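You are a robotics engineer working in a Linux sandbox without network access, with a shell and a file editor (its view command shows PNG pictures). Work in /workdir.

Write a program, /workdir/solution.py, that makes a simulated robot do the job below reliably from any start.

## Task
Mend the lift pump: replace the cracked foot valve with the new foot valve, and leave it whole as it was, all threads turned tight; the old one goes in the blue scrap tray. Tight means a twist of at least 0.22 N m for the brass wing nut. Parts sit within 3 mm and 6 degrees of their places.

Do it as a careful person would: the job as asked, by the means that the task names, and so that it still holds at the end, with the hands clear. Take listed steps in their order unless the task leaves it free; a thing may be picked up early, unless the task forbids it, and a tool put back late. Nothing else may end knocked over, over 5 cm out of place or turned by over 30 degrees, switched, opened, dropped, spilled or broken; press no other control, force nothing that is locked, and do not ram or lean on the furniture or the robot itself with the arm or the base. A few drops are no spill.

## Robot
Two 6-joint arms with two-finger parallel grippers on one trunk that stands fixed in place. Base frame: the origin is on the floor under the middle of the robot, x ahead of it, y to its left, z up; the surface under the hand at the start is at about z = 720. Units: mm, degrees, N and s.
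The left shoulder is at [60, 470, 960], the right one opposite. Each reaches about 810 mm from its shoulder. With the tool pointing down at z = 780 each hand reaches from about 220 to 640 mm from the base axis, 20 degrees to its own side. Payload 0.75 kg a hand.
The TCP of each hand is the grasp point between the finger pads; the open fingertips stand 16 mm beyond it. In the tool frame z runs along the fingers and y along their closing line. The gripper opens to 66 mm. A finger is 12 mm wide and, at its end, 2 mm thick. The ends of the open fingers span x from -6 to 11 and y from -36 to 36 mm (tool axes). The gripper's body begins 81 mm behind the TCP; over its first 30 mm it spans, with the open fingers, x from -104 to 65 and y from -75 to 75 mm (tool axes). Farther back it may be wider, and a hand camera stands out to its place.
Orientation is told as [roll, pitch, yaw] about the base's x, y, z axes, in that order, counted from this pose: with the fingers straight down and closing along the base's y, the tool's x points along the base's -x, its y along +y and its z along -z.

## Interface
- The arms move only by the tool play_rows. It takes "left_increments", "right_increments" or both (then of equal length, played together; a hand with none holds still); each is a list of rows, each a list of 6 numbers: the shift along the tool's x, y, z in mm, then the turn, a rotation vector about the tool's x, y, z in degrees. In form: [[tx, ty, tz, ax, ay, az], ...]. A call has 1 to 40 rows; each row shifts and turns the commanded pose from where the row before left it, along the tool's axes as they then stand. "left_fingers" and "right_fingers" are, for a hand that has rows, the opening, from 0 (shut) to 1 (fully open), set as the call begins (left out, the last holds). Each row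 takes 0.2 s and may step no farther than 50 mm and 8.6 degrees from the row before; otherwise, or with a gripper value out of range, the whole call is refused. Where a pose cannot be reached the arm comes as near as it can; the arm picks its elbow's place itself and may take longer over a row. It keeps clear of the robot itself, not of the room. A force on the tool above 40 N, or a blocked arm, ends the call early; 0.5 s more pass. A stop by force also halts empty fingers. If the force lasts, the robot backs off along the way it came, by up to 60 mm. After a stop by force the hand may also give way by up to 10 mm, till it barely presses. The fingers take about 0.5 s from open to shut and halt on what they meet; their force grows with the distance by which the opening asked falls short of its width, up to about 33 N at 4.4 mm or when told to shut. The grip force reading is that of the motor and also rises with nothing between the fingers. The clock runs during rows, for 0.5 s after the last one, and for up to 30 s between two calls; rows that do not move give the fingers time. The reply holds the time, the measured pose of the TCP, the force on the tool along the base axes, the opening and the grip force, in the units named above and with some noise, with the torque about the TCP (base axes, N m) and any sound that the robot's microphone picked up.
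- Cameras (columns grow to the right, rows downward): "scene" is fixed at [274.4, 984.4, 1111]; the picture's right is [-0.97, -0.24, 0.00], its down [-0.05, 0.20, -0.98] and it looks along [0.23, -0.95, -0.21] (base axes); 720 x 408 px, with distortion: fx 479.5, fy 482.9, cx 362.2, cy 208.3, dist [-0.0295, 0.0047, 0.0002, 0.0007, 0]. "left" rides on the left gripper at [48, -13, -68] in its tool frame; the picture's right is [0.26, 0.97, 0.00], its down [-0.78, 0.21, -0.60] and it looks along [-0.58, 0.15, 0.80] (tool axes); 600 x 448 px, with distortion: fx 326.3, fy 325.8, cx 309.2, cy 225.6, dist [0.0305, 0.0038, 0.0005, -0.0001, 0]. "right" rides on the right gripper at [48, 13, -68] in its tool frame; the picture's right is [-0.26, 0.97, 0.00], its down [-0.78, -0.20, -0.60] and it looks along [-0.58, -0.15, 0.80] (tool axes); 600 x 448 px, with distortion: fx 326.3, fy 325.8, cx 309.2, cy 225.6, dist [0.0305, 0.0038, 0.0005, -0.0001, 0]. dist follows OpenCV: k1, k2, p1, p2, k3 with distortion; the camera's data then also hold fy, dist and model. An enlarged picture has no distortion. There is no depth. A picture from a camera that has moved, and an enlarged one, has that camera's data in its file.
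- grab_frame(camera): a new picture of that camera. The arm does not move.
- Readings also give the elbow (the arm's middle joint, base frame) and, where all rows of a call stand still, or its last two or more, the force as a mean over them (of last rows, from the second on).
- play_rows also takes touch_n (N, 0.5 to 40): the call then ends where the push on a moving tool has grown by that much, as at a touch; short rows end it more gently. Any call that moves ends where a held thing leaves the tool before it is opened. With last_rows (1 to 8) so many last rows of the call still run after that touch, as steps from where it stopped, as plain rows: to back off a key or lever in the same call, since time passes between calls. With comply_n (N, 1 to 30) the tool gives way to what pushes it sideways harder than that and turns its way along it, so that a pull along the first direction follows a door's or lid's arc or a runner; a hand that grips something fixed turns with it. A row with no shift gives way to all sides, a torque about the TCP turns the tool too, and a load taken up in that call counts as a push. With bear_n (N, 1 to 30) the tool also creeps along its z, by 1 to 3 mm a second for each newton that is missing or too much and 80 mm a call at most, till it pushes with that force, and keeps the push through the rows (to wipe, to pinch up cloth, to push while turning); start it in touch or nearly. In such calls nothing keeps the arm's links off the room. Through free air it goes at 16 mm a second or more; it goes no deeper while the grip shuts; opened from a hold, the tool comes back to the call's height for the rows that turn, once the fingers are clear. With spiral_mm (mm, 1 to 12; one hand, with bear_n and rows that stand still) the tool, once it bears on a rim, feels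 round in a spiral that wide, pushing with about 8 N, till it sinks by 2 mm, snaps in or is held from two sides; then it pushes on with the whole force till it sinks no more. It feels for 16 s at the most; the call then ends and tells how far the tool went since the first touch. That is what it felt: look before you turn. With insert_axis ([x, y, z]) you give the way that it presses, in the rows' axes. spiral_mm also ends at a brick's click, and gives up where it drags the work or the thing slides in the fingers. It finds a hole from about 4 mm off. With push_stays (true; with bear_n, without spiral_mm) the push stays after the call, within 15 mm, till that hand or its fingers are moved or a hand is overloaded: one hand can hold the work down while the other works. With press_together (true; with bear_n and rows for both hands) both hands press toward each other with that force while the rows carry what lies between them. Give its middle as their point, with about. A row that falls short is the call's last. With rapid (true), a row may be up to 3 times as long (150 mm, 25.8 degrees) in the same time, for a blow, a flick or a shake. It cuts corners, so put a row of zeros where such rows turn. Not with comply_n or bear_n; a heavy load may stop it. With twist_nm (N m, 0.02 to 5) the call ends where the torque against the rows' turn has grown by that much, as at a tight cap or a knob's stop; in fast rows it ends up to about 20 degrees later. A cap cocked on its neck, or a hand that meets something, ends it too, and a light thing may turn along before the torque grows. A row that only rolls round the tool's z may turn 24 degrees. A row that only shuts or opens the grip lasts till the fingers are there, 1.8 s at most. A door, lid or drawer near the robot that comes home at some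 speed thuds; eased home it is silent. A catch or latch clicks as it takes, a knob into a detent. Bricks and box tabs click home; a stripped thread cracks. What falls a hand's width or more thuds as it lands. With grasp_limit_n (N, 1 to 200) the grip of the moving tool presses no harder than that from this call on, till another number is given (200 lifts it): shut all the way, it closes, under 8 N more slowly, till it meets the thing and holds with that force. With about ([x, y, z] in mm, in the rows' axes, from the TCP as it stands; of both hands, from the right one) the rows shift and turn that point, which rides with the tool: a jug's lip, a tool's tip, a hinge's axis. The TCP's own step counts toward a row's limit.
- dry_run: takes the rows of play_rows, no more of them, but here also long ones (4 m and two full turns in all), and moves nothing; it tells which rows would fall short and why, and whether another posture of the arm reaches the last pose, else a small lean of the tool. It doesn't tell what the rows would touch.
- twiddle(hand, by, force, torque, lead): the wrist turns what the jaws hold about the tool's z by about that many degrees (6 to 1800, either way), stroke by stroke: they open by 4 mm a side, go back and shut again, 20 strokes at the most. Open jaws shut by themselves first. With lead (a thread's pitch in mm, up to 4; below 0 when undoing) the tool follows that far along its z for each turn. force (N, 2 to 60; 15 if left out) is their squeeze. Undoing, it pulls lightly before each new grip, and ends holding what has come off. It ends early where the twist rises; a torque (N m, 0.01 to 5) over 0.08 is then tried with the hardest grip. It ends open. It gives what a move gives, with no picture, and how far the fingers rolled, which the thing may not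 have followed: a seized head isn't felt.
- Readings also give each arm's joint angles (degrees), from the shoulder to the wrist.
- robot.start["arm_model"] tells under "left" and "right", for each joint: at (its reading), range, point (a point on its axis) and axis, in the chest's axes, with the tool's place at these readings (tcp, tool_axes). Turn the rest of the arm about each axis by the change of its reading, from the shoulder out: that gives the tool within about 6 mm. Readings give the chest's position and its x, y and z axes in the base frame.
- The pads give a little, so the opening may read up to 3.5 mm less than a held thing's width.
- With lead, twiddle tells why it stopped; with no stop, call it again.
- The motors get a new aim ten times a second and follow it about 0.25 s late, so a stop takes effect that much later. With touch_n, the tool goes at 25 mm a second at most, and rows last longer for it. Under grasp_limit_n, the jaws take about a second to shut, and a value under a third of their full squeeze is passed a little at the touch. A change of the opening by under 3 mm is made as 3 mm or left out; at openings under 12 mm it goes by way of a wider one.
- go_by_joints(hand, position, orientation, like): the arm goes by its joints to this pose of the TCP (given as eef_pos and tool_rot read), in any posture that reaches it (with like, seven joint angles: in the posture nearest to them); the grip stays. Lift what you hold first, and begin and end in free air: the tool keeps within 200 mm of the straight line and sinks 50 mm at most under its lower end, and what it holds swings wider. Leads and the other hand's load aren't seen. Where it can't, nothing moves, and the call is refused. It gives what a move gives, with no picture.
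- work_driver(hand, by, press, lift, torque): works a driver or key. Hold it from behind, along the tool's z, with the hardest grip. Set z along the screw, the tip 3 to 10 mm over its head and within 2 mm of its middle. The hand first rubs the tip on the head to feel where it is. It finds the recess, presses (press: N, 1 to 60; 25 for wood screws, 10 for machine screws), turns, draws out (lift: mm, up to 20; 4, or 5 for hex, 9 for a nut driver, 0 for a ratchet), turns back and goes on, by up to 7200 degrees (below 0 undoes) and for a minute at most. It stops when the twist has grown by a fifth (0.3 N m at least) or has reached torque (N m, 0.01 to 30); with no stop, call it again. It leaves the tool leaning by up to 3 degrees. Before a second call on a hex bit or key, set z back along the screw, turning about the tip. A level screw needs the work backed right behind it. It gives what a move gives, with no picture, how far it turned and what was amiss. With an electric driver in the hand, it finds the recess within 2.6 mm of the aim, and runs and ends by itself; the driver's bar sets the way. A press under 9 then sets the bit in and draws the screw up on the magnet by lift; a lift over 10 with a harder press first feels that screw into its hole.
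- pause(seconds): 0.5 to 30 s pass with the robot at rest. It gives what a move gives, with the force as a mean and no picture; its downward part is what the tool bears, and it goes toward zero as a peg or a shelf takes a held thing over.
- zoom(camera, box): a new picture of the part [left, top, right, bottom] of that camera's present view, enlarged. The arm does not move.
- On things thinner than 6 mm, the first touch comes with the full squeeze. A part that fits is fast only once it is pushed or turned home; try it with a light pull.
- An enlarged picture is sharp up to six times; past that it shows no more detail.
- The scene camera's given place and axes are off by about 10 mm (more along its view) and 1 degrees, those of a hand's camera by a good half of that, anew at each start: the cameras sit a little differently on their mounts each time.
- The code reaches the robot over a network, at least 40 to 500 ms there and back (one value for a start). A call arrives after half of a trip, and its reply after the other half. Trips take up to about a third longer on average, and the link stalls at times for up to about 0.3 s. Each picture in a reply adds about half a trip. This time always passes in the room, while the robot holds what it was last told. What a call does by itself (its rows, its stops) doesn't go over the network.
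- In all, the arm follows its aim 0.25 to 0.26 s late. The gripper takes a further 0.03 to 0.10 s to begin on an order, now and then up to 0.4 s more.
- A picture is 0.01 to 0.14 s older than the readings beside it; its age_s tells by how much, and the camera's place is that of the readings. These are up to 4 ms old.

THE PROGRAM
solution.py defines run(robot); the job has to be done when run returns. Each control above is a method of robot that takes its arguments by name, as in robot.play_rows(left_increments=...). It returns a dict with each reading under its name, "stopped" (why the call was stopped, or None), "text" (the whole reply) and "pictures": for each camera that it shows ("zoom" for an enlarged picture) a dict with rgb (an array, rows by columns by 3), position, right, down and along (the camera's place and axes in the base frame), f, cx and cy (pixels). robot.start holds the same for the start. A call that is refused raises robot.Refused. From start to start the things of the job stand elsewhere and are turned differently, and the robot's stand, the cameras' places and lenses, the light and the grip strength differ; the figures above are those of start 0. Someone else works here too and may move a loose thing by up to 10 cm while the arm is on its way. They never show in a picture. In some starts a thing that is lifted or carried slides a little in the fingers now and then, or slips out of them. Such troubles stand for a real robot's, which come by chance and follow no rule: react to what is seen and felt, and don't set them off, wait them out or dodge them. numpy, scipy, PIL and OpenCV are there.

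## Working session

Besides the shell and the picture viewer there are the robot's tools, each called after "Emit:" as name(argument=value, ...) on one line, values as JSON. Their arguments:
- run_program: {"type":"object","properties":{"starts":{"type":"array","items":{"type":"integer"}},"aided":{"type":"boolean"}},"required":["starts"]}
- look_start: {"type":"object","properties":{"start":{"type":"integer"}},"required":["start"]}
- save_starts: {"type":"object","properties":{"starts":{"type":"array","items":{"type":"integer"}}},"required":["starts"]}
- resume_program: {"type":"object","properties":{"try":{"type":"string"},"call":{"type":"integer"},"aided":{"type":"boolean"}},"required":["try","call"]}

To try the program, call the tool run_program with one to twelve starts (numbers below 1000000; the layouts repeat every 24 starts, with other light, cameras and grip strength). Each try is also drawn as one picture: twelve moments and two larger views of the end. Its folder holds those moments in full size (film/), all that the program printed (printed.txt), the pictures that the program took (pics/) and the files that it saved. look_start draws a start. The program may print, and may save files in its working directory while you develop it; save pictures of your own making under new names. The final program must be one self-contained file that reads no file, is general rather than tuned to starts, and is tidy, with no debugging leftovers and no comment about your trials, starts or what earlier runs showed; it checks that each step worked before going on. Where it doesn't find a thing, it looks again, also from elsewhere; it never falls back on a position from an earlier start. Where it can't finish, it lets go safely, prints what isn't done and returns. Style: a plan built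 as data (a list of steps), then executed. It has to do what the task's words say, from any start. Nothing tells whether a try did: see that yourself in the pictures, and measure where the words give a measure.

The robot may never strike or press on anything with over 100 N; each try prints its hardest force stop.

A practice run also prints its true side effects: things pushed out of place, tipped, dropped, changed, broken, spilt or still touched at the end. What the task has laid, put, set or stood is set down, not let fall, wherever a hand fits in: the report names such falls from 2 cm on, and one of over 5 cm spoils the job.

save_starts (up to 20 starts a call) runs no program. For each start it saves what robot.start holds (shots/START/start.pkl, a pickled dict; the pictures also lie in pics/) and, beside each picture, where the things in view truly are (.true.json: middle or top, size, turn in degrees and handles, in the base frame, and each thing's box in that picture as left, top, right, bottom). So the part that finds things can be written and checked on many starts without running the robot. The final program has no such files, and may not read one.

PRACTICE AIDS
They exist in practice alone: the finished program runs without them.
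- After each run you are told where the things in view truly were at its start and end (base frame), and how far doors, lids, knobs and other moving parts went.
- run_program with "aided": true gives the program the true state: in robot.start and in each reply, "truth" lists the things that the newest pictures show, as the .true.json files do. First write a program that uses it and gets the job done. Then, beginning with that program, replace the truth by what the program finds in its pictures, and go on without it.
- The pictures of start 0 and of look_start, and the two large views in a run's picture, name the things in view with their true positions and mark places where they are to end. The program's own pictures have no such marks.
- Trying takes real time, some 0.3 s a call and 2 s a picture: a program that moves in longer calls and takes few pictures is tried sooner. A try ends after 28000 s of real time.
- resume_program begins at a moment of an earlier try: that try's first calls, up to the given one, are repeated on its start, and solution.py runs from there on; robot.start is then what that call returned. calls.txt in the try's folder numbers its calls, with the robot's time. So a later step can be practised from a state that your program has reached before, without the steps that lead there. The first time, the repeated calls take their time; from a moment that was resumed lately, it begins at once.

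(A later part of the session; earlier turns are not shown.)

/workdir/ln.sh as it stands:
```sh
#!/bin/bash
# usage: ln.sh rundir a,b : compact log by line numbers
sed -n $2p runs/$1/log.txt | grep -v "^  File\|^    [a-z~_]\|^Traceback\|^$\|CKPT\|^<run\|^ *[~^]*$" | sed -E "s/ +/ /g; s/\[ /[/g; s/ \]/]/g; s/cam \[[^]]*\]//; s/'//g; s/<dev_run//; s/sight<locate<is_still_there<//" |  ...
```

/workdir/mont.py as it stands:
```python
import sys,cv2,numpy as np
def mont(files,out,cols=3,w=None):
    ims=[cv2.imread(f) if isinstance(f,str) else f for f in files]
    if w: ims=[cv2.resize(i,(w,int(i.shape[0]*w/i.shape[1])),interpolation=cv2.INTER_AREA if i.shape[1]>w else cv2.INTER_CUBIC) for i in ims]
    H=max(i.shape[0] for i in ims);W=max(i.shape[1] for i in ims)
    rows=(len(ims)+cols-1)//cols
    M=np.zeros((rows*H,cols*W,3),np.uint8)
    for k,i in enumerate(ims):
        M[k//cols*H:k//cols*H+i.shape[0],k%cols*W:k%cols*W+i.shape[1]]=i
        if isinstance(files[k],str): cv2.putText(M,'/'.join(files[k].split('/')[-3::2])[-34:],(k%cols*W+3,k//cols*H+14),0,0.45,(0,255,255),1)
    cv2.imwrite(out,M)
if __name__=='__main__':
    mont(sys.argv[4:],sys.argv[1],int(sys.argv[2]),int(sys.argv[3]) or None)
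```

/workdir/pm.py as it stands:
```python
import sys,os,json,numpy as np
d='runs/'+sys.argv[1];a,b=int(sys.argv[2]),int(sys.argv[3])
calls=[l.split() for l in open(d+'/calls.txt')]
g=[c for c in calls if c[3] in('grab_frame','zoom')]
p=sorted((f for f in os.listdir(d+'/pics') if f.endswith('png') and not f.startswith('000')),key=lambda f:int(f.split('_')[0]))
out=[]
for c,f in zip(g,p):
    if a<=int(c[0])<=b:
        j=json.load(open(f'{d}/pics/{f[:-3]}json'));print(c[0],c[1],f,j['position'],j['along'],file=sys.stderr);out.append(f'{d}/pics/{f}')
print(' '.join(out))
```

```bash
cd /workdir && for s in 101 102 104 106 108 109 110 111; do echo "== $s"; n=$(grep -n "===== 7 " runs/051_start$s/log.txt | head -1 | cut -d: -f1); tail -n +$n runs/051_start$s/log.txt | grep "LOOK\|truth pump\|TROUBLE\|=====" | awk '/LOOK/{c=$1; next} /TROUBLE|=====/{print; next} {k=$3; v=$0; gsub(/ +/," ",v); if (last[k]!=v) print c, v; last[k]=v}' | sed 's/truth pump//' | tail -n 32 | cut -c1-100; done 2>&1 | head -230
```

```text
== 101
===== 7 exit (-62,) real 665
[361]   barrel [-23. 0.] z [ 40. 140.] yaw 0.0 tilt 0
[361]   plunger [0. 0.] z [ 59. 190.] yaw 0.0 tilt 0
[361]   head [0. 0.] z [140. 164.] yaw 0.0 tilt 0
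[367]   barrel [-24. 1.] z [ 72. 172.] yaw 0.0 tilt 0
[367]   plunger [0. 0.] z [ 91. 222.] yaw 0.0 tilt 0
[367]   head [1. 0.] z [172. 196.] yaw 0.0 tilt 0
TROUBLE 7 Slip('staged')
[376]   barrel [-144. -31.] z [-7. 76.] yaw 178.0 tilt 88
[376]   plunger [-178. -36.] z [ 0. 55.] yaw 158.0 tilt 90
[380]   head [-216. -22.] z [-19. 75.] yaw -21.0 tilt 90
[391]   barrel [-142. -32.] z [ 34. 147.] yaw -133.0 tilt 68
[391]   plunger [-180. -39.] z [ 49. 126.] yaw -151.0 tilt 79
[394]   barrel [-178. 297.] z [ 37. 140.] yaw -4.0 tilt 3
[394]   plunger [-163. 282.] z [ 50. 193.] yaw -1.0 tilt 17
TROUBLE 7 Trouble('the barrel is not in the fingers as it should be')
[406]   barrel [-184. 306.] z [ 0. 100.] yaw -8.0 tilt 0
[406]   plunger [-170. 291.] z [ 12. 155.] yaw -5.0 tilt 15
TROUBLE 7 Trouble('the barrel is nowhere to be seen')
[444]   head [-175. 284.] z [ 88. 138.] yaw 122.0 tilt 11
[459]   barrel [-170. 297.] z [ 0. 100.] yaw 26.0 tilt 0
[459]   plunger [-150. 293.] z [ 12. 154.] yaw 29.0 tilt 14
[463]   head [-151. 286.] z [ 90. 136.] yaw -180.0 tilt 9
[478]   barrel [-100. 238.] z [-19. 61.] yaw 150.0 tilt 90
[478]   plunger [-59. 237.] z [-2. 57.] yaw 146.0 tilt 89
[482]   head [-29. 219.] z [-19. 75.] yaw 146.0 tilt 90
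[493]   barrel [-97. 237.] z [ 23. 133.] yaw 98.0 tilt 70
[493]   plunger [-55. 239.] z [ 47. 115.] yaw 133.0 tilt 85
[496]   barrel [-174. 278.] z [ 38. 140.] yaw 46.0 tilt 1
[496]   plunger [-150. 283.] z [ 53. 193.] yaw 48.0 tilt 13
TROUBLE 7 Trouble('the barrel is not in the fingers as it should be')
== 102
===== 7 exit (-88,) real 665
[286]   barrel [-23. 0.] z [ 40. 140.] yaw 0.0 tilt 0
[286]   plunger [0. 0.] z [ 59. 190.] yaw 1.0 tilt 0
[286]   head [0. 0.] z [140. 164.] yaw 0.0 tilt 0
[293]   barrel [-23. -1.] z [ 74. 175.] yaw 0.0 tilt 0
[293]   plunger [0. 0.] z [ 93. 225.] yaw 1.0 tilt 0
[293]   head [ 1. -1.] z [174. 199.] yaw 0.0 tilt 0
TROUBLE 7 Slip('staged')
[302]   barrel [-191. 6.] z [-19. 61.] yaw -15.0 tilt 90
[302]   plunger [-216. 25.] z [-1. 57.] yaw 1.0 tilt 89
[312]   head [-257. 28.] z [-7. 65.] yaw -4.0 tilt 90
[321]   barrel [-198. 12.] z [ 3. 125.] yaw 71.0 tilt 47
[321]   plunger [-223. 26.] z [ 21. 139.] yaw 68.0 tilt 58
[322]   plunger [-223. 26.] z [ 21. 140.] yaw 68.0 tilt 58
TROUBLE 7 Trouble('the barrel is not in the fingers as it should be')
[333]   barrel [-122. 311.] z [ 0. 100.] yaw 177.0 tilt 0
[333]   plunger [-134. 304.] z [ 9. 151.] yaw 176.0 tilt 14
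TROUBLE 7 Trouble('the barrel is nowhere to be seen')
[373]   head [-128. 299.] z [ 90. 136.] yaw 99.0 tilt 10
[385]   barrel [-122. 312.] z [ 0. 100.] yaw 179.0 tilt 0
[385]   plunger [-145. 311.] z [ 14. 147.] yaw -180.0 tilt 1
TROUBLE 7 Trouble('the pictures of the barrel do not agree')
== 104
===== 7 exit (-50,) real 607
[293]   barrel [-23. 0.] z [ 40. 140.] yaw 0.0 tilt 0
[293]   plunger [0. 1.] z [ 59. 190.] yaw 1.0 tilt 0
[293]   head [0. 0.] z [140. 164.] yaw 0.0 tilt 0
[305]   barrel [-22. 1.] z [ 72. 173.] yaw 0.0 tilt 0
[305]   plunger [1. 1.] z [ 91. 223.] yaw 1.0 tilt 0
[305]   head [1. 0.] z [172. 197.] yaw 0.0 tilt 0
TROUBLE 7 Slip('staged')
[314]   barrel [-125. -23.] z [-19. 61.] yaw -9.0 tilt 90
[314]   plunger [-160. -26.] z [-2. 56.] yaw -24.0 tilt 90
[318]   head [-209. -5.] z [-19. 75.] yaw -19.0 tilt 90
TROUBLE 7 Trouble('the head is nowhere to be seen')
TROUBLE 7 Trouble('the head is nowhere to be seen')
TROUBLE 7 Trouble('the head is nowhere to be seen')
== 106
[367]   barrel [-160. 293.] z [ 0. 100.] yaw 30.0 tilt 0
[367]   plunger [-134. 291.] z [ 17. 156.] yaw 28.0 tilt 15
[371]   head [-131. 284.] z [ 95. 131.] yaw -66.0 tilt 11
[387]   barrel [-153. 291.] z [ 0. 100.] yaw 53.0 tilt 0
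[387]   plunger [-136. 306.] z [ 20. 155.] yaw 52.0 tilt 4
[397]   head [-135. 305.] z [100. 124.] yaw 31.0 tilt 0
[413]   barrel [-152. 292.] z [ 0. 100.] yaw 56.0 tilt 0
[413]   plunger [-138. 309.] z [ 20. 154.] yaw 56.0 tilt 3
[417]   head [-138. 308.] z [100. 124.] yaw 53.0 tilt 0
[433]   barrel [-152. 292.] z [ 0. 100.] yaw 57.0 tilt 0
[433]   plunger [-139. 310.] z [ 21. 154.] yaw 56.0 tilt 2
[437]   head [-139. 310.] z [100. 124.] yaw 50.0 tilt 0
[451]   plunger [-139. 310.] z [ 21. 154.] yaw 56.0 tilt 1
[455]   head [-139. 310.] z [100. 124.] yaw 52.0 tilt 0
===== 8 table (-150, 0, 79) real 1438
[465]   barrel [-153. 293.] z [ 28. 128.] yaw 56.0 tilt 0
[465]   plunger [-140. 312.] z [ 49. 181.] yaw 56.0 tilt 1
[465]   head [-140. 312.] z [128. 152.] yaw 53.0 tilt 0
TROUBLE 8 Slip('staged')
[474]   barrel [-160. -3.] z [ 0. 100.] yaw 53.0 tilt 0
[474]   plunger [-143. 19.] z [ 15. 150.] yaw 52.0 tilt 4
[478]   head [-141. 20.] z [100. 124.] yaw 60.0 tilt 0
[491]   barrel [-160. -3.] z [ 0. 100.] yaw 52.0 tilt 0
[491]   plunger [-144. 17.] z [ 16. 149.] yaw 52.0 tilt 3
TROUBLE 8 Trouble('the pictures of the barrel do not agree')
[505]   head [-143. 18.] z [100. 124.] yaw 60.0 tilt 0
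[520]   barrel [-160. -4.] z [ 0. 100.] yaw 52.0 tilt 0
[520]   plunger [-144. 15.] z [ 16. 149.] yaw 52.0 tilt 2
[524]   head [-143. 16.] z [100. 124.] yaw 49.0 tilt 0
[537]   plunger [-144. 15.] z [ 16. 149.] yaw 52.0 tilt 1
TROUBLE 8 Trouble('the pictures of the barrel do not agree')
TROUBLE 8 Trouble('the pictures of the barrel do not agree')
== 108
===== 7 head (40, 0, 130) real 650
[368]   barrel [-24. 0.] z [ 40. 140.] yaw 0.0 tilt 0
[368]   plunger [-1. 0.] z [ 59. 190.] yaw 0.0 tilt 1
[368]   head [0. 0.] z [140. 164.] yaw 0.0 tilt 0
TROUBLE 7 Trouble('staged')
[381]   head [-132. -2.] z [197. 227.] yaw -7.0 tilt 2
[382]   barrel [-23. 1.] z [ 40. 140.] yaw 0.0 tilt 0
[382]   plunger [1. 1.] z [ 59. 191.] yaw 0.0 tilt 1
TROUBLE 7 Trouble('the pictures of the barrel do not agree')
TROUBLE 7 Trouble('the pictures of the barrel do not agree')
[431]   head [-176. 289.] z [ 0. 24.] yaw 31.0 tilt 0
[441]   head [-173. 287.] z [28. 55.] yaw 23.0 tilt 1
[443]   head [-1. 3.] z [207. 233.] yaw 1.0 tilt 1
[447]   head [-1. 0.] z [195. 222.] yaw 1.0 tilt 1
[451]   head [-1. 0.] z [196. 222.] yaw 1.0 tilt 2
[459]   plunger [0. 0.] z [ 59. 191.] yaw -1.0 tilt 1
TROUBLE 7 Trouble('the pictures of the barrel do not agree')
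== 109
===== 7 exit (-100,) real 583
[298]   barrel [-23. 0.] z [ 40. 140.] yaw 0.0 tilt 0
[298]   plunger [0. 0.] z [ 59. 190.] yaw 1.0 tilt 0
[298]   head [0. 0.] z [140. 164.] yaw 0.0 tilt 0
[312]   barrel [-23. -1.] z [ 40. 140.] yaw 1.0 tilt 0
[312]   plunger [ 0. -1.] z [ 59. 190.] yaw 1.0 tilt 0
[312]   head [0. 0.] z [149. 174.] yaw -1.0 tilt 1
TROUBLE 7 Trouble('the barrel is not in the fingers as it should be')
TROUBLE 7 Trouble('the pictures of the barrel do not agree')
TROUBLE 7 Trouble('the pictures of the barrel do not agree')
TROUBLE 7 Trouble('the pictures of the barrel do not agree')
== 110
===== 7 exit (-38,) real 622
[327]   barrel [-23. 0.] z [ 40. 140.] yaw 0.0 tilt 0
[327]   plunger [1. 1.] z [ 59. 190.] yaw -1.0 tilt 0
[327]   head [1. 0.] z [140. 164.] yaw 0.0 tilt 0
[338]   barrel [-23. 1.] z [ 75. 175.] yaw 0.0 tilt 0
[338]   plunger [1. 1.] z [ 94. 226.] yaw -1.0 tilt 1
[338]   head [1. 1.] z [175. 199.] yaw 0.0 tilt 0
TROUBLE 7 Slip('staged')
[347]   barrel [-160. -40.] z [-10. 60.] yaw -40.0 tilt 90
[347]   plunger [-193. -29.] z [ 2. 52.] yaw -48.0 tilt 90
[351]   head [-223. 7.] z [-19. 75.] yaw -47.0 tilt 90
[373]   barrel [-165. -36.] z [ 16. 130.] yaw -98.0 tilt 64
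[373]   plunger [-197. -27.] z [ 38. 127.] yaw -90.0 tilt 74
[378]   barrel [-129. 315.] z [ -1. 102.] yaw -20.0 tilt 77
[378]   plunger [-156. 293.] z [22. 84.] yaw 1.0 tilt 88
[385]   barrel [-124. 318.] z [-19. 61.] yaw 19.0 tilt 90
[385]   plunger [-152. 295.] z [ 0. 54.] yaw 9.0 tilt 90
[389]   head [-198. 288.] z [-19. 75.] yaw 10.0 tilt 90
TROUBLE 7 Trouble('the hand could not be lined up with the barrel')
[423]   barrel [-118. 305.] z [ 1. 128.] yaw -59.0 tilt 54
[423]   plunger [-147. 289.] z [ 27. 133.] yaw -52.0 tilt 66
[427]   barrel [-103. 321.] z [ 40. 143.] yaw -115.0 tilt 2
[427]   plunger [-117. 313.] z [ 53. 196.] yaw -115.0 tilt 14
[435]   barrel [-105. 319.] z [ 0. 100.] yaw -115.0 tilt 0
[435]   plunger [-118. 312.] z [ 12. 155.] yaw -115.0 tilt 14
[439]   head [-120. 320.] z [ 89. 137.] yaw -24.0 tilt 11
[457]   barrel [-101. 316.] z [ 0. 100.] yaw -117.0 tilt 0
[457]   plunger [-113. 297.] z [ 19. 152.] yaw -119.0 tilt 2
TROUBLE 7 Trouble('the barrel is nowhere to be seen')
TROUBLE 7 Trouble('the pictures of the barrel do not agree')
== 111
[402]   head [1. 1.] z [172. 198.] yaw 0.0 tilt 1
TROUBLE 7 Slip('staged')
[410]   barrel [-24. -1.] z [ 40. 140.] yaw 1.0 tilt 0
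[410]   plunger [ 0. -1.] z [ 59. 190.] yaw 1.0 tilt 0
TROUBLE 7 Trouble('the pictures of the barrel do not agree')
[436]   head [-1. 0.] z [140. 164.] yaw 0.0 tilt 0
TROUBLE 7 Trouble('the hand has no room to take the barrel')
[480]   head [0. 1.] z [164. 191.] yaw 1.0 tilt 1
[483]   head [-2. 2.] z [208. 238.] yaw 6.0 tilt 3
[486]   head [-3. 2.] z [197. 230.] yaw -1.0 tilt 4
[494]   barrel [-24. 0.] z [ 40. 140.] yaw 1.0 tilt 0
[494]   plunger [0. 0.] z [ 59. 191.] yaw 1.0 tilt 1
[532]   head [0. 0.] z [140. 164.] yaw 0.0 tilt 0
[542]   barrel [-23. 0.] z [ 71. 172.] yaw 1.0 tilt 1
[542]   plunger [1. 0.] z [ 90. 223.] yaw 1.0 tilt 1
[542]   head [ 1. -1.] z [171. 196.] yaw 0.0 tilt 1
[545]   barrel [-181. 241.] z [ 38. 139.] yaw 41.0 tilt 1
[545]   plunger [-163. 256.] z [ 58. 189.] yaw 41.0 tilt 0
[545]   head [-163. 257.] z [138. 164.] yaw 40.0 tilt 1
[551]   barrel [-182. 239.] z [ 0. 100.] yaw 41.0 tilt 0
[551]   plunger [-164. 254.] z [ 19. 151.] yaw 41.0 tilt 1
[551]   head [-164. 255.] z [100. 124.] yaw 40.0 tilt 0
===== 8 table (-150, 0, 50, 25, 270) real 1472
[562]   barrel [-182. 241.] z [ 29. 129.] yaw 41.0 tilt 0
[562]   plunger [-164. 257.] z [ 48. 180.] yaw 41.0 tilt 0
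[562]   head [-164. 257.] z [129. 153.] yaw 40.0 tilt 0
TROUBLE 8 Slip('staged')
[571]   barrel [-158. -15.] z [ 0. 100.] yaw 37.0 tilt 0
[571]   plunger [-142. -9.] z [ 11. 149.] yaw 36.0 tilt 8
TROUBLE 8 Trouble('the pictures of the barrel do not agree')
TROUBLE 8 Trouble('the pictures of the barrel do not agree')
TROUBLE 8 Trouble('the pictures of the barrel do not agree')
```

```bash
cd /workdir && ls runs/051_start101/f03[7-9]* runs/051_start101/f04* runs/051_start104/f03[1-2]* | tr '\n' ' '; python mont.py v/a.png 3 560 runs/051_start101/f0376_barrel.jpg runs/051_start101/f0380_head.jpg runs/051_start101/f0391_barrel.jpg runs/051_start101/f0394_barrel.jpg runs/051_start101/f0406_barrel.jpg runs/051_start101/f0444_head.jpg runs/051_start104/f0314_barrel.jpg runs/051_start104/f0318_head.jpg runs/051_start102/f0321_barrel.jpg
```

```text
runs/051_start101/f0376_barrel.jpg runs/051_start101/f0380_barrel.jpg runs/051_start101/f0380_head.jpg runs/051_start101/f0382_barrel.jpg runs/051_start101/f0385_barrel.jpg runs/051_start101/f0391_barrel.jpg runs/051_start101/f0394_barrel.jpg runs/051_start101/f0395_barrel.jpg runs/051_start101/f0406_barrel.jpg runs/051_start101/f0408_barrel.jpg runs/051_start101/f0410_barrel.jpg runs/051_start101/f0422_barrel.jpg runs/051_start101/f0424_barrel.jpg runs/051_start101/f0426_barrel.jpg runs/051_start101/f0440_barrel.jpg runs/051_start101/f0444_barrel.jpg runs/051_start101/f0444_head.jpg runs/051_start101/f0446_head.jpg runs/051_start101/f0449_head.jpg runs/051_start101/f0459_barrel.jpg runs/051_start101/f0463_barrel.jpg runs/051_start101/f0463_head.jpg runs/051_start101/f0465_head.jpg runs/051_start101/f0467_head.jpg runs/051_start101/f0478_barrel.jpg runs/051_start101/f0482_barrel.jpg runs/051_start101/f0482_head.jpg runs/051_start101/f0484_barrel.jpg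 runs/051_start101/f0486_barrel.jpg runs/051_start101/f0493_barrel.jpg runs/051_start101/f0496_barrel.jpg runs/051_start101/f0497_barrel.jpg runs/051_start104/f0314_barrel.jpg runs/051_start104/f0318_barrel.jpg runs/051_start104/f0318_head.jpg runs/051_start104/f0318_plunger.jpg runs/051_start104/f0320_head.jpg runs/051_start104/f0322_head.jpg runs/051_start104/f0328_head.jpg 
```

View /workdir/v/a.png

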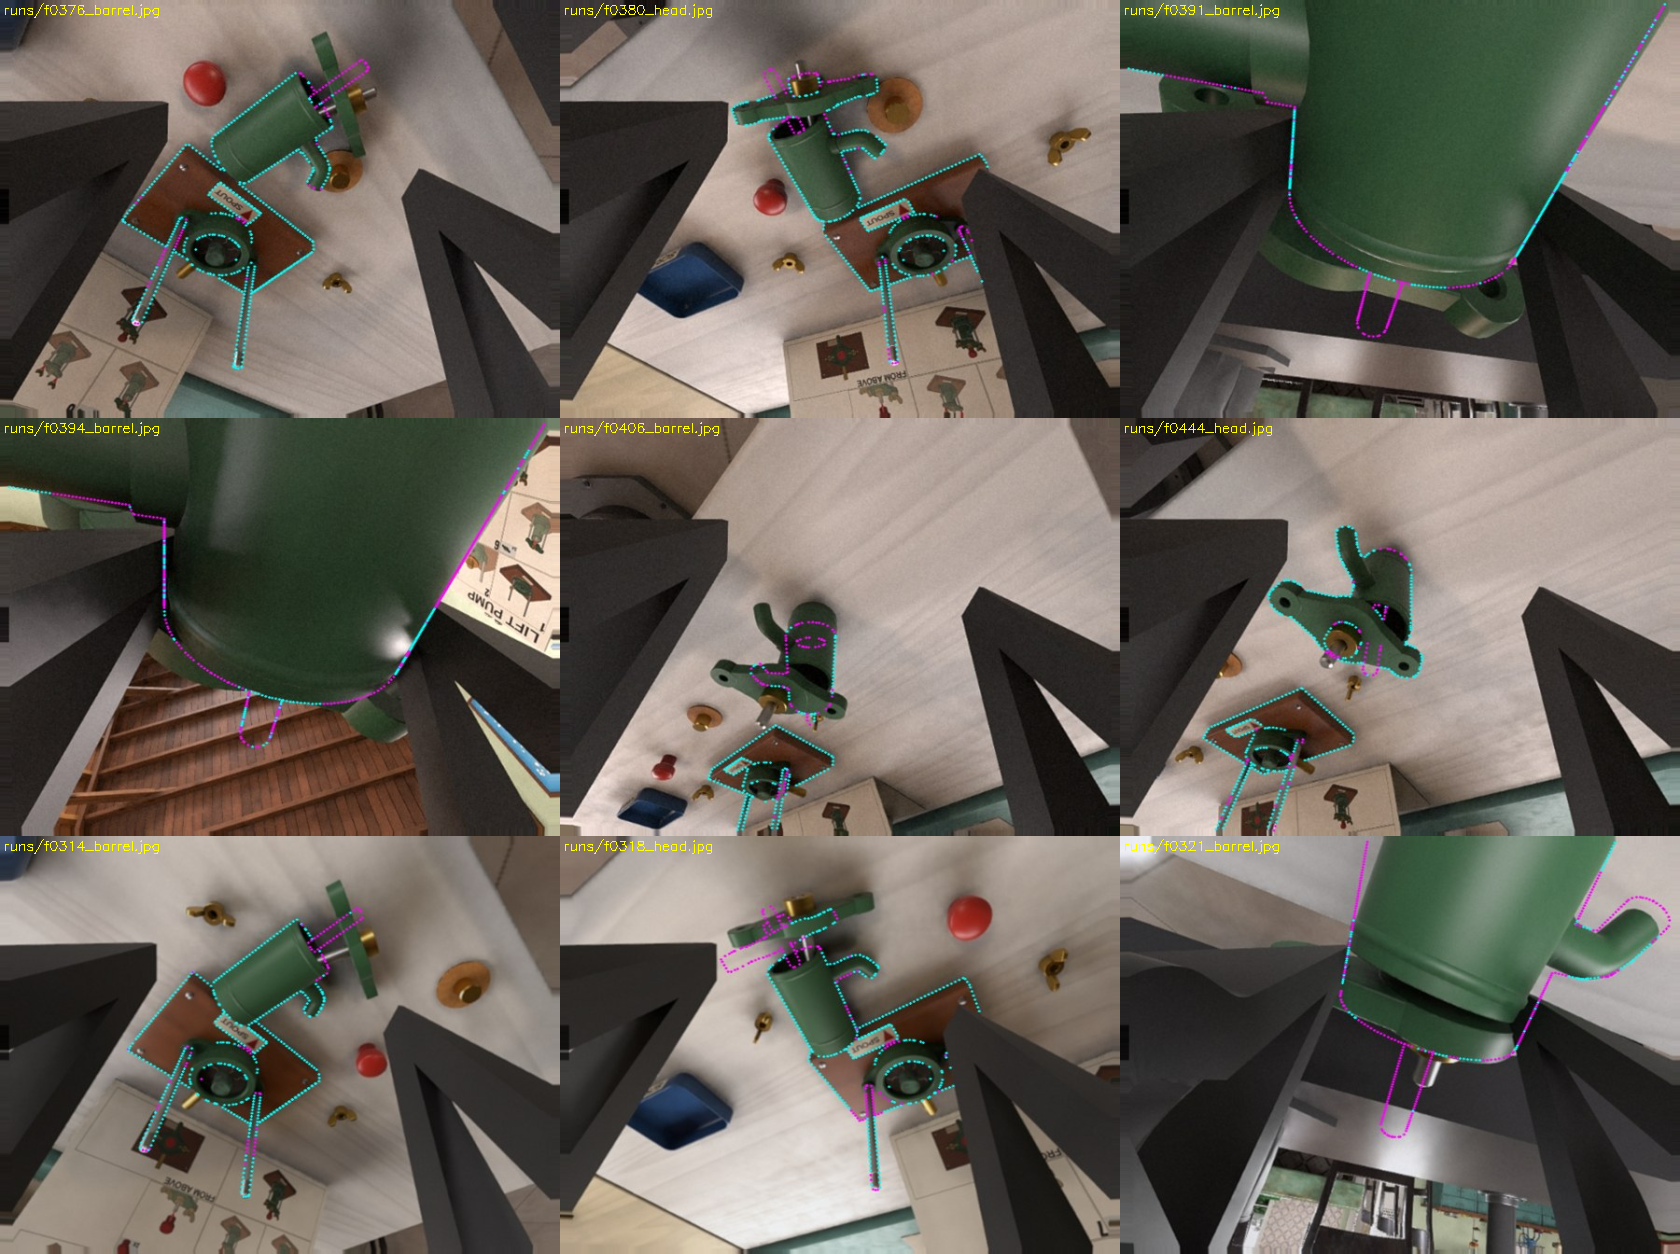

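```bash
cd /workdir && n=$(grep -n "^\[444\]" runs/051_start101/log.txt | head -1 | cut -d: -f1); m=$(grep -n "^\[478\]" runs/051_start101/log.txt | head -1 | cut -d: -f1); W=175 ./ln.sh 051_start101 $n,$m | grep -v "truth pump plunger"; echo; n=$(grep -n "^\[373\]" runs/051_start102/log.txt | tail -1 | cut -d: -f1); m=$(grep -n "^\[385\]" runs/051_start102/log.txt | head -1 | cut -d: -f1); W=175 ./ln.sh 051_start102 $n,$m | grep -v "truth pump plunger"
```

```text
[444] LOOK spot<sight<survey<gather []  {barrel: (113, 70), plunger: (43, 1), base: (14, 10)} 2.1s
 truth pump barrel [-184. 306.] z [0. 100.] yaw -8.0 tilt 0
[444] LOOK spot<sight<survey<gather []  {barrel: (113, 69), plunger: (43, 1), base: (14, 9)} 2.0s
 truth pump barrel [-184. 306.] z [0. 100.] yaw -8.0 tilt 0
[444] LOOK spot<sight<survey<gather []  {barrel: (113, 70), plunger: (43, 0), base: (14, 10)} 1.9s
 truth pump barrel [-184. 306.] z [0. 100.] yaw -8.0 tilt 0
[444] LOOK spot<sight<survey<gather []  {barrel: (114, 67), plunger: (43, 1), base: (14, 10)} 1.9s
 truth pump barrel [-184. 306.] z [0. 100.] yaw -8.0 tilt 0
[444] LOOK spot<sight<survey<gather [barrel, base]  {barrel: (108, 71), plunger: (41, 2), base: (237, 215)} 2.7s
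 barrel [-161.7 304.03 0. -7.45] tilt 0 [0. 0.]
 truth pump barrel [-184. 306.] z [0. 100.] yaw -8.0 tilt 0
[444] LOOK sight<survey<gather<recover [head, barrel]  {head: (126, 107), barrel: (61, 60), plunger: (20, 2), base: (14, 9)} 3.4s
 head [-174.92 287.86 102.5 -57.52] tilt 11 [-3.19 -10.83]
 truth pump head [-175. 284.] z [88. 138.] yaw 122.0 tilt 11
[444] LOOK sight<survey<gather<recover [head, barrel, base]  {head: (124, 106), barrel: (80, 67), plunger: (24, 1), base: (237, 215)} 0.1s
 head [-174.25 287.97 101.52 -57.94] tilt 11 [-5.57 -9.09]
 truth pump head [-175. 284.] z [88. 138.] yaw 122.0 tilt 11
[445] t=780 move<travel<close_in tips [-177.17 280.01 159.25] yaw -118 q6 -136 lean 11.0  F [0 1 3] Tz -0.01 w 43.8
[446] LOOK close_in<reach_for [head, barrel]  {head: (204, 174), barrel: (63, 61), plunger: (38, 0), base: (6, 6)} 0.2s
 head [-174.22 287.27 101.53 -57.55] tilt 11 [-5.99 -8.87]
 truth pump head [-175. 284.] z [88. 138.] yaw 122.0 tilt 11
[447] t=782 settle<adjust<close_in tips [-178.53 282.02 134.81] yaw -117 q6 -135 lean 10.6  F [-1 -1 2] Tz -0.07 w 43.8
[448] t=785 settle<adjust<close_in tips [-176.19 282.67 136.06] yaw -117 q6 -135 lean 11.0  F [2 -1 4] Tz -0.05 w 43.8
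[449] LOOK close_in<reach_for [head, barrel]  {head: (235, 180), barrel: (73, 71), plunger: (53, 0), base: (0, 0)} 7.2s
 head [-173.74 287.56 101.84 -57.53] tilt 11 [-6.22 -8.73]
 truth pump head [-175. 284.] z [88. 138.] yaw 122.0 tilt 11
[450] t=794 feel<close_in<reach_for tips [-176.77 282.15 115.35] yaw -117 q6 -134 lean 10.7  F [0 -1 2] Tz 0.08 w 43.8
[451] t=795 grip<shut_on<reach_for<square tips [-176.76 282.07 114.84] yaw -117 q6 -134 lean 10.7  F [2 -1 3] Tz 0.05 w 23.7
[452] t=798 feel<square<gather tips [-152.91 299.83 121.4] yaw -68 q6 -98 lean 1.2  F [-3 -4 5] Tz -0.2 w 23.7
[453] t=799 touch_up<square<gather<recover tips [-153.3 300.18 121.34] yaw -68 q6 -98 lean 1.2  F [-1 -5 10] Tz -0.15 w 23.7
[454] t=800 bear<relax<back_off<square tips [-153.2 300.07 121.55] yaw -67 q6 -98 lean 1.1  F [0 -1 -3] Tz -0.01 w 23.7
[455] t=801 grip<back_off<square<gather tips [-152.6 300.31 121.58] yaw -67 q6 -98 lean 1.3  F [4 1 -1] Tz -0.02 w 43.8
[456] t=803 move<back_off<square tips [-151.35 301.5 155.39] yaw -68 q6 -98 lean 1.5  F [1 0 -3] Tz 0.0 w 43.8
[457] t=805 move<travel<watch tips [-152.14 302.13 230.77] yaw -68 q6 -97 lean 1.6  F [0 2 -4] Tz -0.09 w 43.8
[458] t=808 move<travel<watch tips [-320.57 391.15 230.82] yaw -30 q6 -94 lean 0.2  F [3 8 2] Tz -0.07 w 65.9
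[459] LOOK spot<find<survey<gather [barrel, base]  {barrel: (91, 70), plunger: (37, 5), base: (203, 183)} 2.4s
 barrel [-149.6 308.23 0. 25.31] tilt 0 [0. 0.]
 truth pump barrel [-170. 297.] z [0. 100.] yaw 26.0 tilt 0
[460] t=815 move<travel<watch tips [-227.72 227.7 228.37] yaw 44 q6 23 lean 0.3  F [-7 -1 -3] Tz -0.1 w 65.9
[462] t=819 move<travel<watch tips [-231.35 390.08 226.02] yaw -45 q6 -94 lean 0.4  F [-5 -6 -2] Tz 0.12 w 65.9
[463] LOOK spot<sight<survey<gather []  {barrel: (102, 61), plunger: (43, 1), base: (8, 3)} 1.8s
 truth pump barrel [-170. 297.] z [0. 100.] yaw 26.0 tilt 0
[463] LOOK spot<sight<survey<gather []  {barrel: (102, 62), plunger: (43, 1), base: (8, 3)} 1.7s
 truth pump barrel [-170. 297.] z [0. 100.] yaw 26.0 tilt 0
[463] LOOK spot<sight<survey<gather []  {barrel: (105, 34), plunger: (19, 2), base: (8, 3)} 1.7s
 truth pump barrel [-170. 297.] z [0. 100.] yaw 26.0 tilt 0
[463] LOOK spot<sight<survey<gather []  {barrel: (96, 25), plunger: (19, 3), base: (8, 3)} 1.8s
 truth pump barrel [-170. 297.] z [0. 100.] yaw 26.0 tilt 0
[463] LOOK spot<sight<survey<gather [barrel, base]  {barrel: (118, 78), plunger: (43, 6), base: (237, 228)} 2.6s
 barrel [-150.04 308.22 0. 25.32] tilt 0 [0. 0.]
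 truth pump barrel [-170. 297.] z [0. 100.] yaw 26.0 tilt 0
[463] LOOK sight<survey<gather<recover [head, barrel]  {head: (120, 112), barrel: (62, 61), plunger: (18, 0), base: (8, 3)} 3.2s
 head [-151.49 289.12 101.53 0.42] tilt 9 [0.68 -9.25]
 truth pump head [-151. 286.] z [90. 136.] yaw -180.0 tilt 9
[463] LOOK sight<survey<gather<recover [head, barrel, base]  {head: (92, 79), barrel: (89, 70), plunger: (26, 5), base: (236, 228)} 0.1s
 head [-151.75 289.57 101.5 0.51] tilt 9 [-0.38 -9.4]
 truth pump head [-151. 286.] z [90. 136.] yaw -180.0 tilt 9
[464] t=836 move<travel<close_in tips [-148.58 284.35 163.02] yaw -90 q6 -105 lean 9.6  F [1 -1 4] Tz -0.05 w 43.8
[465] LOOK close_in<reach_for [head, barrel, base]  {head: (165, 138), barrel: (87, 85), plunger: (25, 0), base: (180, 171)} 6.1s
 head [-151.62 288.99 102.11 0.38] tilt 10 [-0.39 -9.83]
 truth pump head [-151. 286.] z [90. 136.] yaw -180.0 tilt 9
[466] t=845 settle<adjust<close_in tips [-151.34 284.88 134.94] yaw -90 q6 -103 lean 9.7  F [1 0 4] Tz -0.05 w 43.8
[467] LOOK close_in<reach_for [head, barrel, base]  {head: (195, 154), barrel: (98, 96), plunger: (36, 0), base: (110, 102)} 6.7s
 head [-151.56 289.06 101.73 0.38] tilt 10 [-0.78 -9.69]
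 truth pump head [-151. 286.] z [90. 136.] yaw -180.0 tilt 9
[468] t=854 settle<adjust<close_in tips [-151.95 283. 135.62] yaw -89 q6 -101 lean 10.1  F [2 0 4] Tz -0.02 w 43.8
[469] t=856 feel<close_in<reach_for tips [-151.18 283.56 115.4] yaw -90 q6 -101 lean 9.7  F [1 0 4] Tz -0.04 w 43.8
[470] t=857 grip<shut_on<reach_for<square tips [-151.38 283.6 115.12] yaw -90 q6 -101 lean 9.8  F [2 -2 7] Tz -0.13 w 25.3
[471] t=859 feel<square<gather tips [-142.95 304.29 121.02] yaw -65 q6 -94 lean 0.9  F [-5 -4 4] Tz -0.2 w 25.3
[472] t=860 touch_up<square<gather<recover tips [-143.14 304.33 120.79] yaw -65 q6 -94 lean 0.9  F [2 -3 12] Tz -0.12 w 25.3
[473] t=861 touch_up<square<gather<recover tips [-143.2 304.56 120.81] yaw -65 q6 -94 lean 0.9  F [1 -5 11] Tz -0.02 w 25.3
[474] t=862 bear<relax<back_off<square tips [-144.38 303.83 120.95] yaw -64 q6 -94 lean 0.6  F [-1 -1 -4] Tz 0.12 w 25.3
[475] t=864 grip<back_off<square<gather tips [-144.47 303.83 120.95] yaw -64 q6 -94 lean 0.6  F [1 0 -2] Tz 0.05 w 44.5
[476] t=865 move<back_off<square tips [-144.32 303.69 154.73] yaw -64 q6 -94 lean 0.6  F [-1 0 -5] Tz -0.08 w 44.5
[477] t=869 move<travel<watch tips [-307.67 396.88 231.1] yaw -30 q6 -92 lean 0.2  F [2 3 1] Tz 0.02 w 65.9
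[478] LOOK spot<find<survey<gather [barrel, base]  {barrel: (95, 72), plunger: (15, 3), base: (200, 181)} 2.6s

[373] LOOK sight<survey<gather<recover [head, barrel, base]  {head: (86, 61), barrel: (66, 57), plunger: (33, 2), base: (189, 173)} 3.9s
 head [-131.05 303.14 102.99 97.77] tilt 11 [8.95 -6.85]
 truth pump head [-128. 299.] z [90. 136.] yaw 99.0 tilt 10
[374] t=864 move<travel<close_in tips [-126.44 298.28 161.67] yaw -38 q6 -54 lean 11.2  F [1 1 4] Tz -0.04 w 43.8
[375] LOOK close_in<reach_for [head, barrel, base]  {head: (204, 160), barrel: (30, 30), plunger: (34, 1), base: (30, 27)} 6.2s
 head [-129.83 302.03 101.6 98.69] tilt 10 [7.63 -6.33]
 truth pump head [-128. 299.] z [90. 136.] yaw 99.0 tilt 10
[376] t=874 settle<adjust<close_in tips [-125.44 298.3 135.61] yaw -37 q6 -53 lean 9.8  F [1 -1 2] Tz 0.06 w 43.8
[377] LOOK close_in<reach_for [head, barrel]  {head: (196, 145), barrel: (26, 26), plunger: (46, 0), base: (17, 14)} 6.4s
 head [-129.58 301.92 101.57 98.67] tilt 10 [7.75 -6.04]
 truth pump head [-128. 299.] z [90. 136.] yaw 99.0 tilt 10
[378] t=882 feel<close_in<reach_for tips [-125.15 298.68 114.9] yaw -37 q6 -52 lean 9.8  F [1 0 3] Tz -0.01 w 43.8
[379] t=884 grip<shut_on<reach_for<square tips [-125.26 298.81 114.66] yaw -37 q6 -52 lean 9.9  F [-2 -1 4] Tz -0.01 w 25.3
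[380] t=888 feel<square<gather tips [-142.97 315.03 116.73] yaw 42 q6 12 lean 0.2  F [9 3 -5] Tz -0.05 w 25.3
[381] t=890 bear<relax<back_off<square tips [-142.65 315.33 116.74] yaw 42 q6 12 lean 0.3  F [5 3 -2] Tz -0.03 w 25.3
[382] t=892 grip<back_off<square<gather tips [-142.65 315.24 116.74] yaw 42 q6 12 lean 0.3  F [0 0 0] Tz 0.0 w 44.4
[383] t=894 move<back_off<square tips [-141.91 315.4 150.29] yaw 42 q6 12 lean 0.5  F [-1 1 -4] Tz 0.03 w 44.4
[384] t=898 move<travel<watch tips [-303.75 223.66 230.55] yaw 30 q6 0 lean 0.8  F [4 3 2] Tz 0.13 w 66.0
[385] LOOK spot<find<survey<gather [barrel]  {barrel: (80, 55), plunger: (35, 2), base: (0, 0)} 1.6s
```

```bash
cd /workdir && for d in 048_start1008 048_start1014 050_start1023 050_start1028; do echo == $d; ls runs/$d | tr '\n' ' '; cat runs/$d/printed.txt | tail -n +8 | cut -c1-150; done; grep -l "slipped\|not in the fingers" runs/0{36,46,48,50}_*/printed.txt | while read f; do echo $f; grep -B1 "^  " $f | tr '\n' '|' | cut -c1-330; echo; done
```

```text
== 048_start1008
calls.txt film film.png pics printed.txt solution.py lift off the barrel with its head and plunger
  the barrel is not in the fingers as it should be
  the barrel is nowhere to be seen
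  the barrel is nowhere to be seen
lay the cracked valve in the tray
seat the new valve
  the hand has no room to take the new valve
  the hand has no room to take the new valve
  the hand has no room to take the new valve
  the hand has no room to take the new valve
  the hand has no room to take the new valve
  the hand has no room to take the new valve
Stopped: the hand has no room to take the new valve. Not done: seat the new valve; put the barrel back with its head and plunger; start the left wing 
== 048_start1014
calls.txt film film.png pics printed.txt solution.py lift off the barrel with its head and plunger
  a part slipped out of the fingers
  the barrel is nowhere to be seen
  the barrel is nowhere to be seen
  the barrel is nowhere to be seen
  the barrel is nowhere to be seen
  the barrel is nowhere to be seen
Stopped: the barrel is nowhere to be seen. Not done: lift off the barrel with its head and plunger; lay the cracked valve in the tray; seat the new va
== 050_start1023
calls.txt film film.png pics printed.txt solution.py   a part slipped out of the fingers
lift off the barrel with its head and plunger
lay the cracked valve in the tray
seat the new valve
put the barrel back with its head and plunger
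  a part slipped out of the fingers
  the fingers missed the barrel
  the fingers missed the barrel
  the fingers missed the barrel
  the fingers missed the barrel
  the fingers missed the barrel
Stopped: the fingers missed the barrel. Not done: put the barrel back with its head and plunger; start the left wing nut; run the left wing nut down; 
== 050_start1028
calls.txt film film.png pics printed.txt solution.py lift off the barrel with its head and plunger
  the barrel is not in the fingers as it should be
  the barrel is not in the fingers as it should be
  the hand could not be lined up with the barrel
  the hand could not be lined up with the barrel
  the hand could not be lined up with the barrel
  the hand could not be lined up with the barrel
Stopped: the hand could not be lined up with the barrel. Not done: lift off the barrel with its head and plunger; lay the cracked valve in the tray; s
runs/036_start59/printed.txt
lay the cracked valve in the tray|  a part slipped out of the fingers|

runs/036_start60/printed.txt
unscrew the right wing nut|  a part slipped out of the fingers|

runs/046_start69/printed.txt

runs/046_start72/printed.txt

runs/048_start1008/printed.txt
lift off the barrel with its head and plunger|  the barrel is not in the fingers as it should be|  the barrel is nowhere to be seen|  the barrel is nowhere to be seen|--|seat the new valve|  the hand has no room to take the new valve|  the hand has no room to take the new valve|  the hand has no room to take the new valve|  the 

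runs/048_start1010/printed.txt
start the right wing nut|  a part slipped out of the fingers|

runs/048_start1012/printed.txt
put the barrel back with its head and plunger|  the barrel is not in the fingers as it should be|

runs/048_start1014/printed.txt
lift off the barrel with its head and plunger|  a part slipped out of the fingers|  the barrel is nowhere to be seen|  the barrel is nowhere to be seen|  the barrel is nowhere to be seen|  the barrel is nowhere to be seen|  the barrel is nowhere to be seen|

runs/048_start1016/printed.txt
put the barrel back with its head and plunger|  a part slipped out of the fingers|

runs/050_start1020/printed.txt
unscrew the right wing nut|  a part slipped out of the fingers|

runs/050_start1022/printed.txt
lift off the barrel with its head and plunger|  the barrel is not in the fingers as it should be|  a part slipped out of the fingers|--|start the right wing nut|  a part slipped out of the fingers|

runs/050_start1023/printed.txt
unscrew the right wing nut|  a part slipped out of the fingers|--|put the barrel back with its head and plunger|  a part slipped out of the fingers|  the fingers missed the barrel|  the fingers missed the barrel|  the fingers missed the barrel|  the fingers missed the barrel|  the fingers missed the barrel|

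runs/050_start1027/printed.txt
start the right wing nut|  the right nut does not take its thread|  a part slipped out of the fingers|  the right nut does not take its thread|

runs/050_start1028/printed.txt
lift off the barrel with its head and plunger|  the barrel is not in the fingers as it should be|  the barrel is not in the fingers as it should be|  the hand could not be lined up with the barrel|  the hand could not be lined up with the barrel|  the hand could not be lined up with the barrel|  the hand could not be lined up wi

runs/050_start1029/printed.txt
pull the knob off|  a part slipped out of the fingers|--|unscrew the left wing nut|  a part slipped out of the fingers|unscrew the right wing nut|  a part slipped out of the fingers|
```

```bash
cd /workdir && ls runs/048_start1008/film runs/050_start1028/film | head -20; for d in 048_start1008 050_start1028; do grep -n "" runs/$d/calls.txt | awk '{print}' | sed -n '280,284p' | cut -c1-140; ls runs/$d/pics | grep png | wc -l; done
```

```text
runs/048_start1008/film:
00_0s.png
01_42s.png
02_83s.png
03_113s.png
04_158s.png
05_224s.png
06_319s.png
07_443s.png
08_628s.png
09_749s.png
10_883s.png
11_1003s.png

runs/050_start1028/film:
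00_0s.png
01_48s.png
02_111s.png
03_180s.png
04_275s.png
280:280 470.1 s play_rows
281:281 471.6 s play_rows
282:282 472.8 s play_rows
283:283 473.9 s play_rows
284:284 475.0 s play_rows
117
280:280 441.2 s play_rows
281:281 442.6 s play_rows
282:282 445.5 s play_rows
283:283 446.5 s play_rows
284:284 447.5 s play_rows
320
```

```bash
cd /workdir && A=$(python pm.py 048_start1008 280 325 2>v/e1); B=$(python pm.py 050_start1028 286 340 2>v/e2); cut -c1-70 v/e1; echo; cut -c1-70 v/e2
```

```text
287 478.6 328_left.png [515.7, 246.2, 969.8] [0.5035, -0.2194, -0.8357
295 490.6 336_left.png [606.9, 213.1, 994.7] [-0.6205, 0.2203, -0.7526
297 495.3 339_left.png [451.6, 124.3, 839.1] [-0.4539, 0.4449, -0.7721
303 503.2 345_left.png [463.0, 130.0, 839.4] [-0.4491, 0.4573, -0.7675
305 511.2 347_left.png [547.7, 239.1, 991.9] [0.1365, 0.547, -0.8259]
307 514.4 349_left.png [547.9, 238.9, 964.9] [0.1328, 0.5434, -0.8289]
312 522.5 355_left.png [549.6, 240.4, 958.7] [0.1182, 0.5534, -0.8245]
322 544.0 365_left.png [395.7, 539.2, 929.2] [-0.2745, 0.4839, -0.831]
324 560.3 368_left.png [386.3, 476.9, 974.9] [-0.1586, 0.5421, -0.8252

286 448.6 329_left.png [445.7, 241.3, 959.7] [0.1489, 0.5324, -0.8333]
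287 449.0 330_left.png [445.7, 241.3, 959.7] [0.1489, 0.5325, -0.8333]
290 458.2 333_left.png [478.6, 537.6, 925.0] [-0.2041, 0.5027, -0.84]
291 458.6 334_left.png [478.6, 537.6, 925.0] [-0.2041, 0.5027, -0.84]
299 471.1 343_left.png [474.6, 538.6, 926.7] [-0.2352, 0.4952, -0.8363
302 486.3 346_left.png [465.2, 475.2, 975.0] [-0.1273, 0.5342, -0.8357
304 492.3 349_left.png [394.5, 389.3, 975.0] [0.1716, 0.5347, -0.8274]
306 497.7 351_left.png [305.1, 417.9, 975.5] [0.1807, 0.532, -0.8273]
308 504.6 353_left.png [335.5, 356.3, 971.2] [0.4176, 0.3813, -0.8248]
310 509.1 355_left.png [182.6, 309.9, 974.1] [0.5745, 0.1104, -0.811]
312 519.3 358_left.png [358.9, 266.0, 972.0] [0.5636, 0.1149, -0.8181]
314 523.6 360_left.png [363.9, 275.8, 973.5] [0.575, 0.1058, -0.8113]
316 528.6 362_left.png [322.1, 184.6, 971.0] [0.55, -0.2, -0.8109]
318 534.0 364_left.png [421.8, 316.1, 985.0] [0.41, -0.4653, -0.7844]
320 539.5 366_left.png [390.7, 201.6, 995.0] [0.2968, 0.4726, -0.8298]
322 544.5 368_left.png [372.6, 346.6, 994.0] [0.5123, -0.3548, -0.782]
324 546.9 371_left.png [302.0, 354.9, 971.4] [0.5732, -0.206, -0.7931]
326 555.4 373_left.png [374.7, 439.0, 974.3] [0.5837, 0.0962, -0.8062]
328 561.3 375_left.png [351.9, 516.4, 971.0] [0.5937, 0.0988, -0.7986]
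330 566.5 377_left.png [322.0, 566.2, 973.4] [0.6103, 0.1094, -0.7846]
332 575.4 379_left.png [414.6, 194.8, 967.8] [0.3818, -0.4697, -0.796]
334 579.5 382_left.png [187.0, 361.1, 974.0] [0.5759, -0.2021, -0.7922
336 587.1 384_left.png [245.2, 496.8, 970.6] [0.5969, 0.1003, -0.796]
338 594.3 386_left.png [490.7, 632.6, 968.0] [0.5983, 0.083, -0.7969]
340 600.4 388_left.png [211.3, 264.4, 969.0] [0.1278, -0.5972, -0.7918
```

```bash
cd /workdir && python pm.py 048_start1008 255 287 2>&1 >/dev/null | cut -c1-70; python pm.py 050_start1028 270 286 2>&1 >/dev/null | cut -c1-70;  python pm.py 048_start1008 312 350 2>&1 >/dev/null | cut -c1-70
```

```text
259 439.2 298_left.png [512.1, 246.0, 966.2] [0.5197, -0.1993, -0.8307
274 460.2 314_left.png [513.5, 246.7, 969.6] [0.5059, -0.2179, -0.8346
287 478.6 328_left.png [515.7, 246.2, 969.8] [0.5035, -0.2194, -0.8357
274 426.0 316_left.png [351.7, 111.5, 840.8] [-0.3144, 0.4973, -0.8086
276 433.3 318_left.png [444.9, 238.6, 990.8] [0.159, 0.5269, -0.8349]
278 436.2 320_left.png [444.7, 239.9, 964.3] [0.1565, 0.528, -0.8347]
286 448.6 329_left.png [445.7, 241.3, 959.7] [0.1489, 0.5324, -0.8333]
312 522.5 355_left.png [549.6, 240.4, 958.7] [0.1182, 0.5534, -0.8245]
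322 544.0 365_left.png [395.7, 539.2, 929.2] [-0.2745, 0.4839, -0.831]
324 560.3 368_left.png [386.3, 476.9, 974.9] [-0.1586, 0.5421, -0.8252
326 568.1 370_left.png [314.0, 382.9, 970.7] [0.1296, 0.5578, -0.8198]
328 575.9 372_left.png [408.2, 418.6, 971.1] [0.1263, 0.5496, -0.8258]
330 580.6 374_left.png [439.7, 356.6, 972.4] [0.3901, 0.3996, -0.8295]
332 586.1 376_left.png [265.3, 396.7, 975.8] [0.4153, 0.4, -0.8171]
334 594.4 379_left.png [527.3, 499.3, 967.9] [0.4022, 0.3814, -0.8324]
336 599.0 381_left.png [284.8, 308.0, 974.6] [0.5616, 0.1477, -0.8141]
338 606.4 383_left.png [325.0, 283.6, 968.5] [0.5434, 0.152, -0.8256]
340 615.7 385_left.png [175.5, 235.5, 973.6] [0.5606, -0.1465, -0.8151
342 619.8 387_left.png [426.8, 186.5, 971.4] [0.5433, -0.1692, -0.8223
344 622.9 389_left.png [385.0, 104.3, 970.7] [0.386, -0.4288, -0.8168]
346 628.0 392_left.png [538.8, 13.4, 912.1] [0.8904, -0.4347, -0.1353]
349 640.0 395_left.png [384.3, 477.0, 1069.9] [-0.1543, 0.5227, -0.838
```

```bash
cd /workdir && P=runs/048_start1008/pics; Q=runs/050_start1028/pics; python mont.py v/a.png 4 450 $P/349_left.png $P/355_left.png $P/365_left.png $P/374_left.png $Q/320_left.png $Q/329_left.png $Q/333_left.png $Q/358_left.png
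```

```text
(no output)
```

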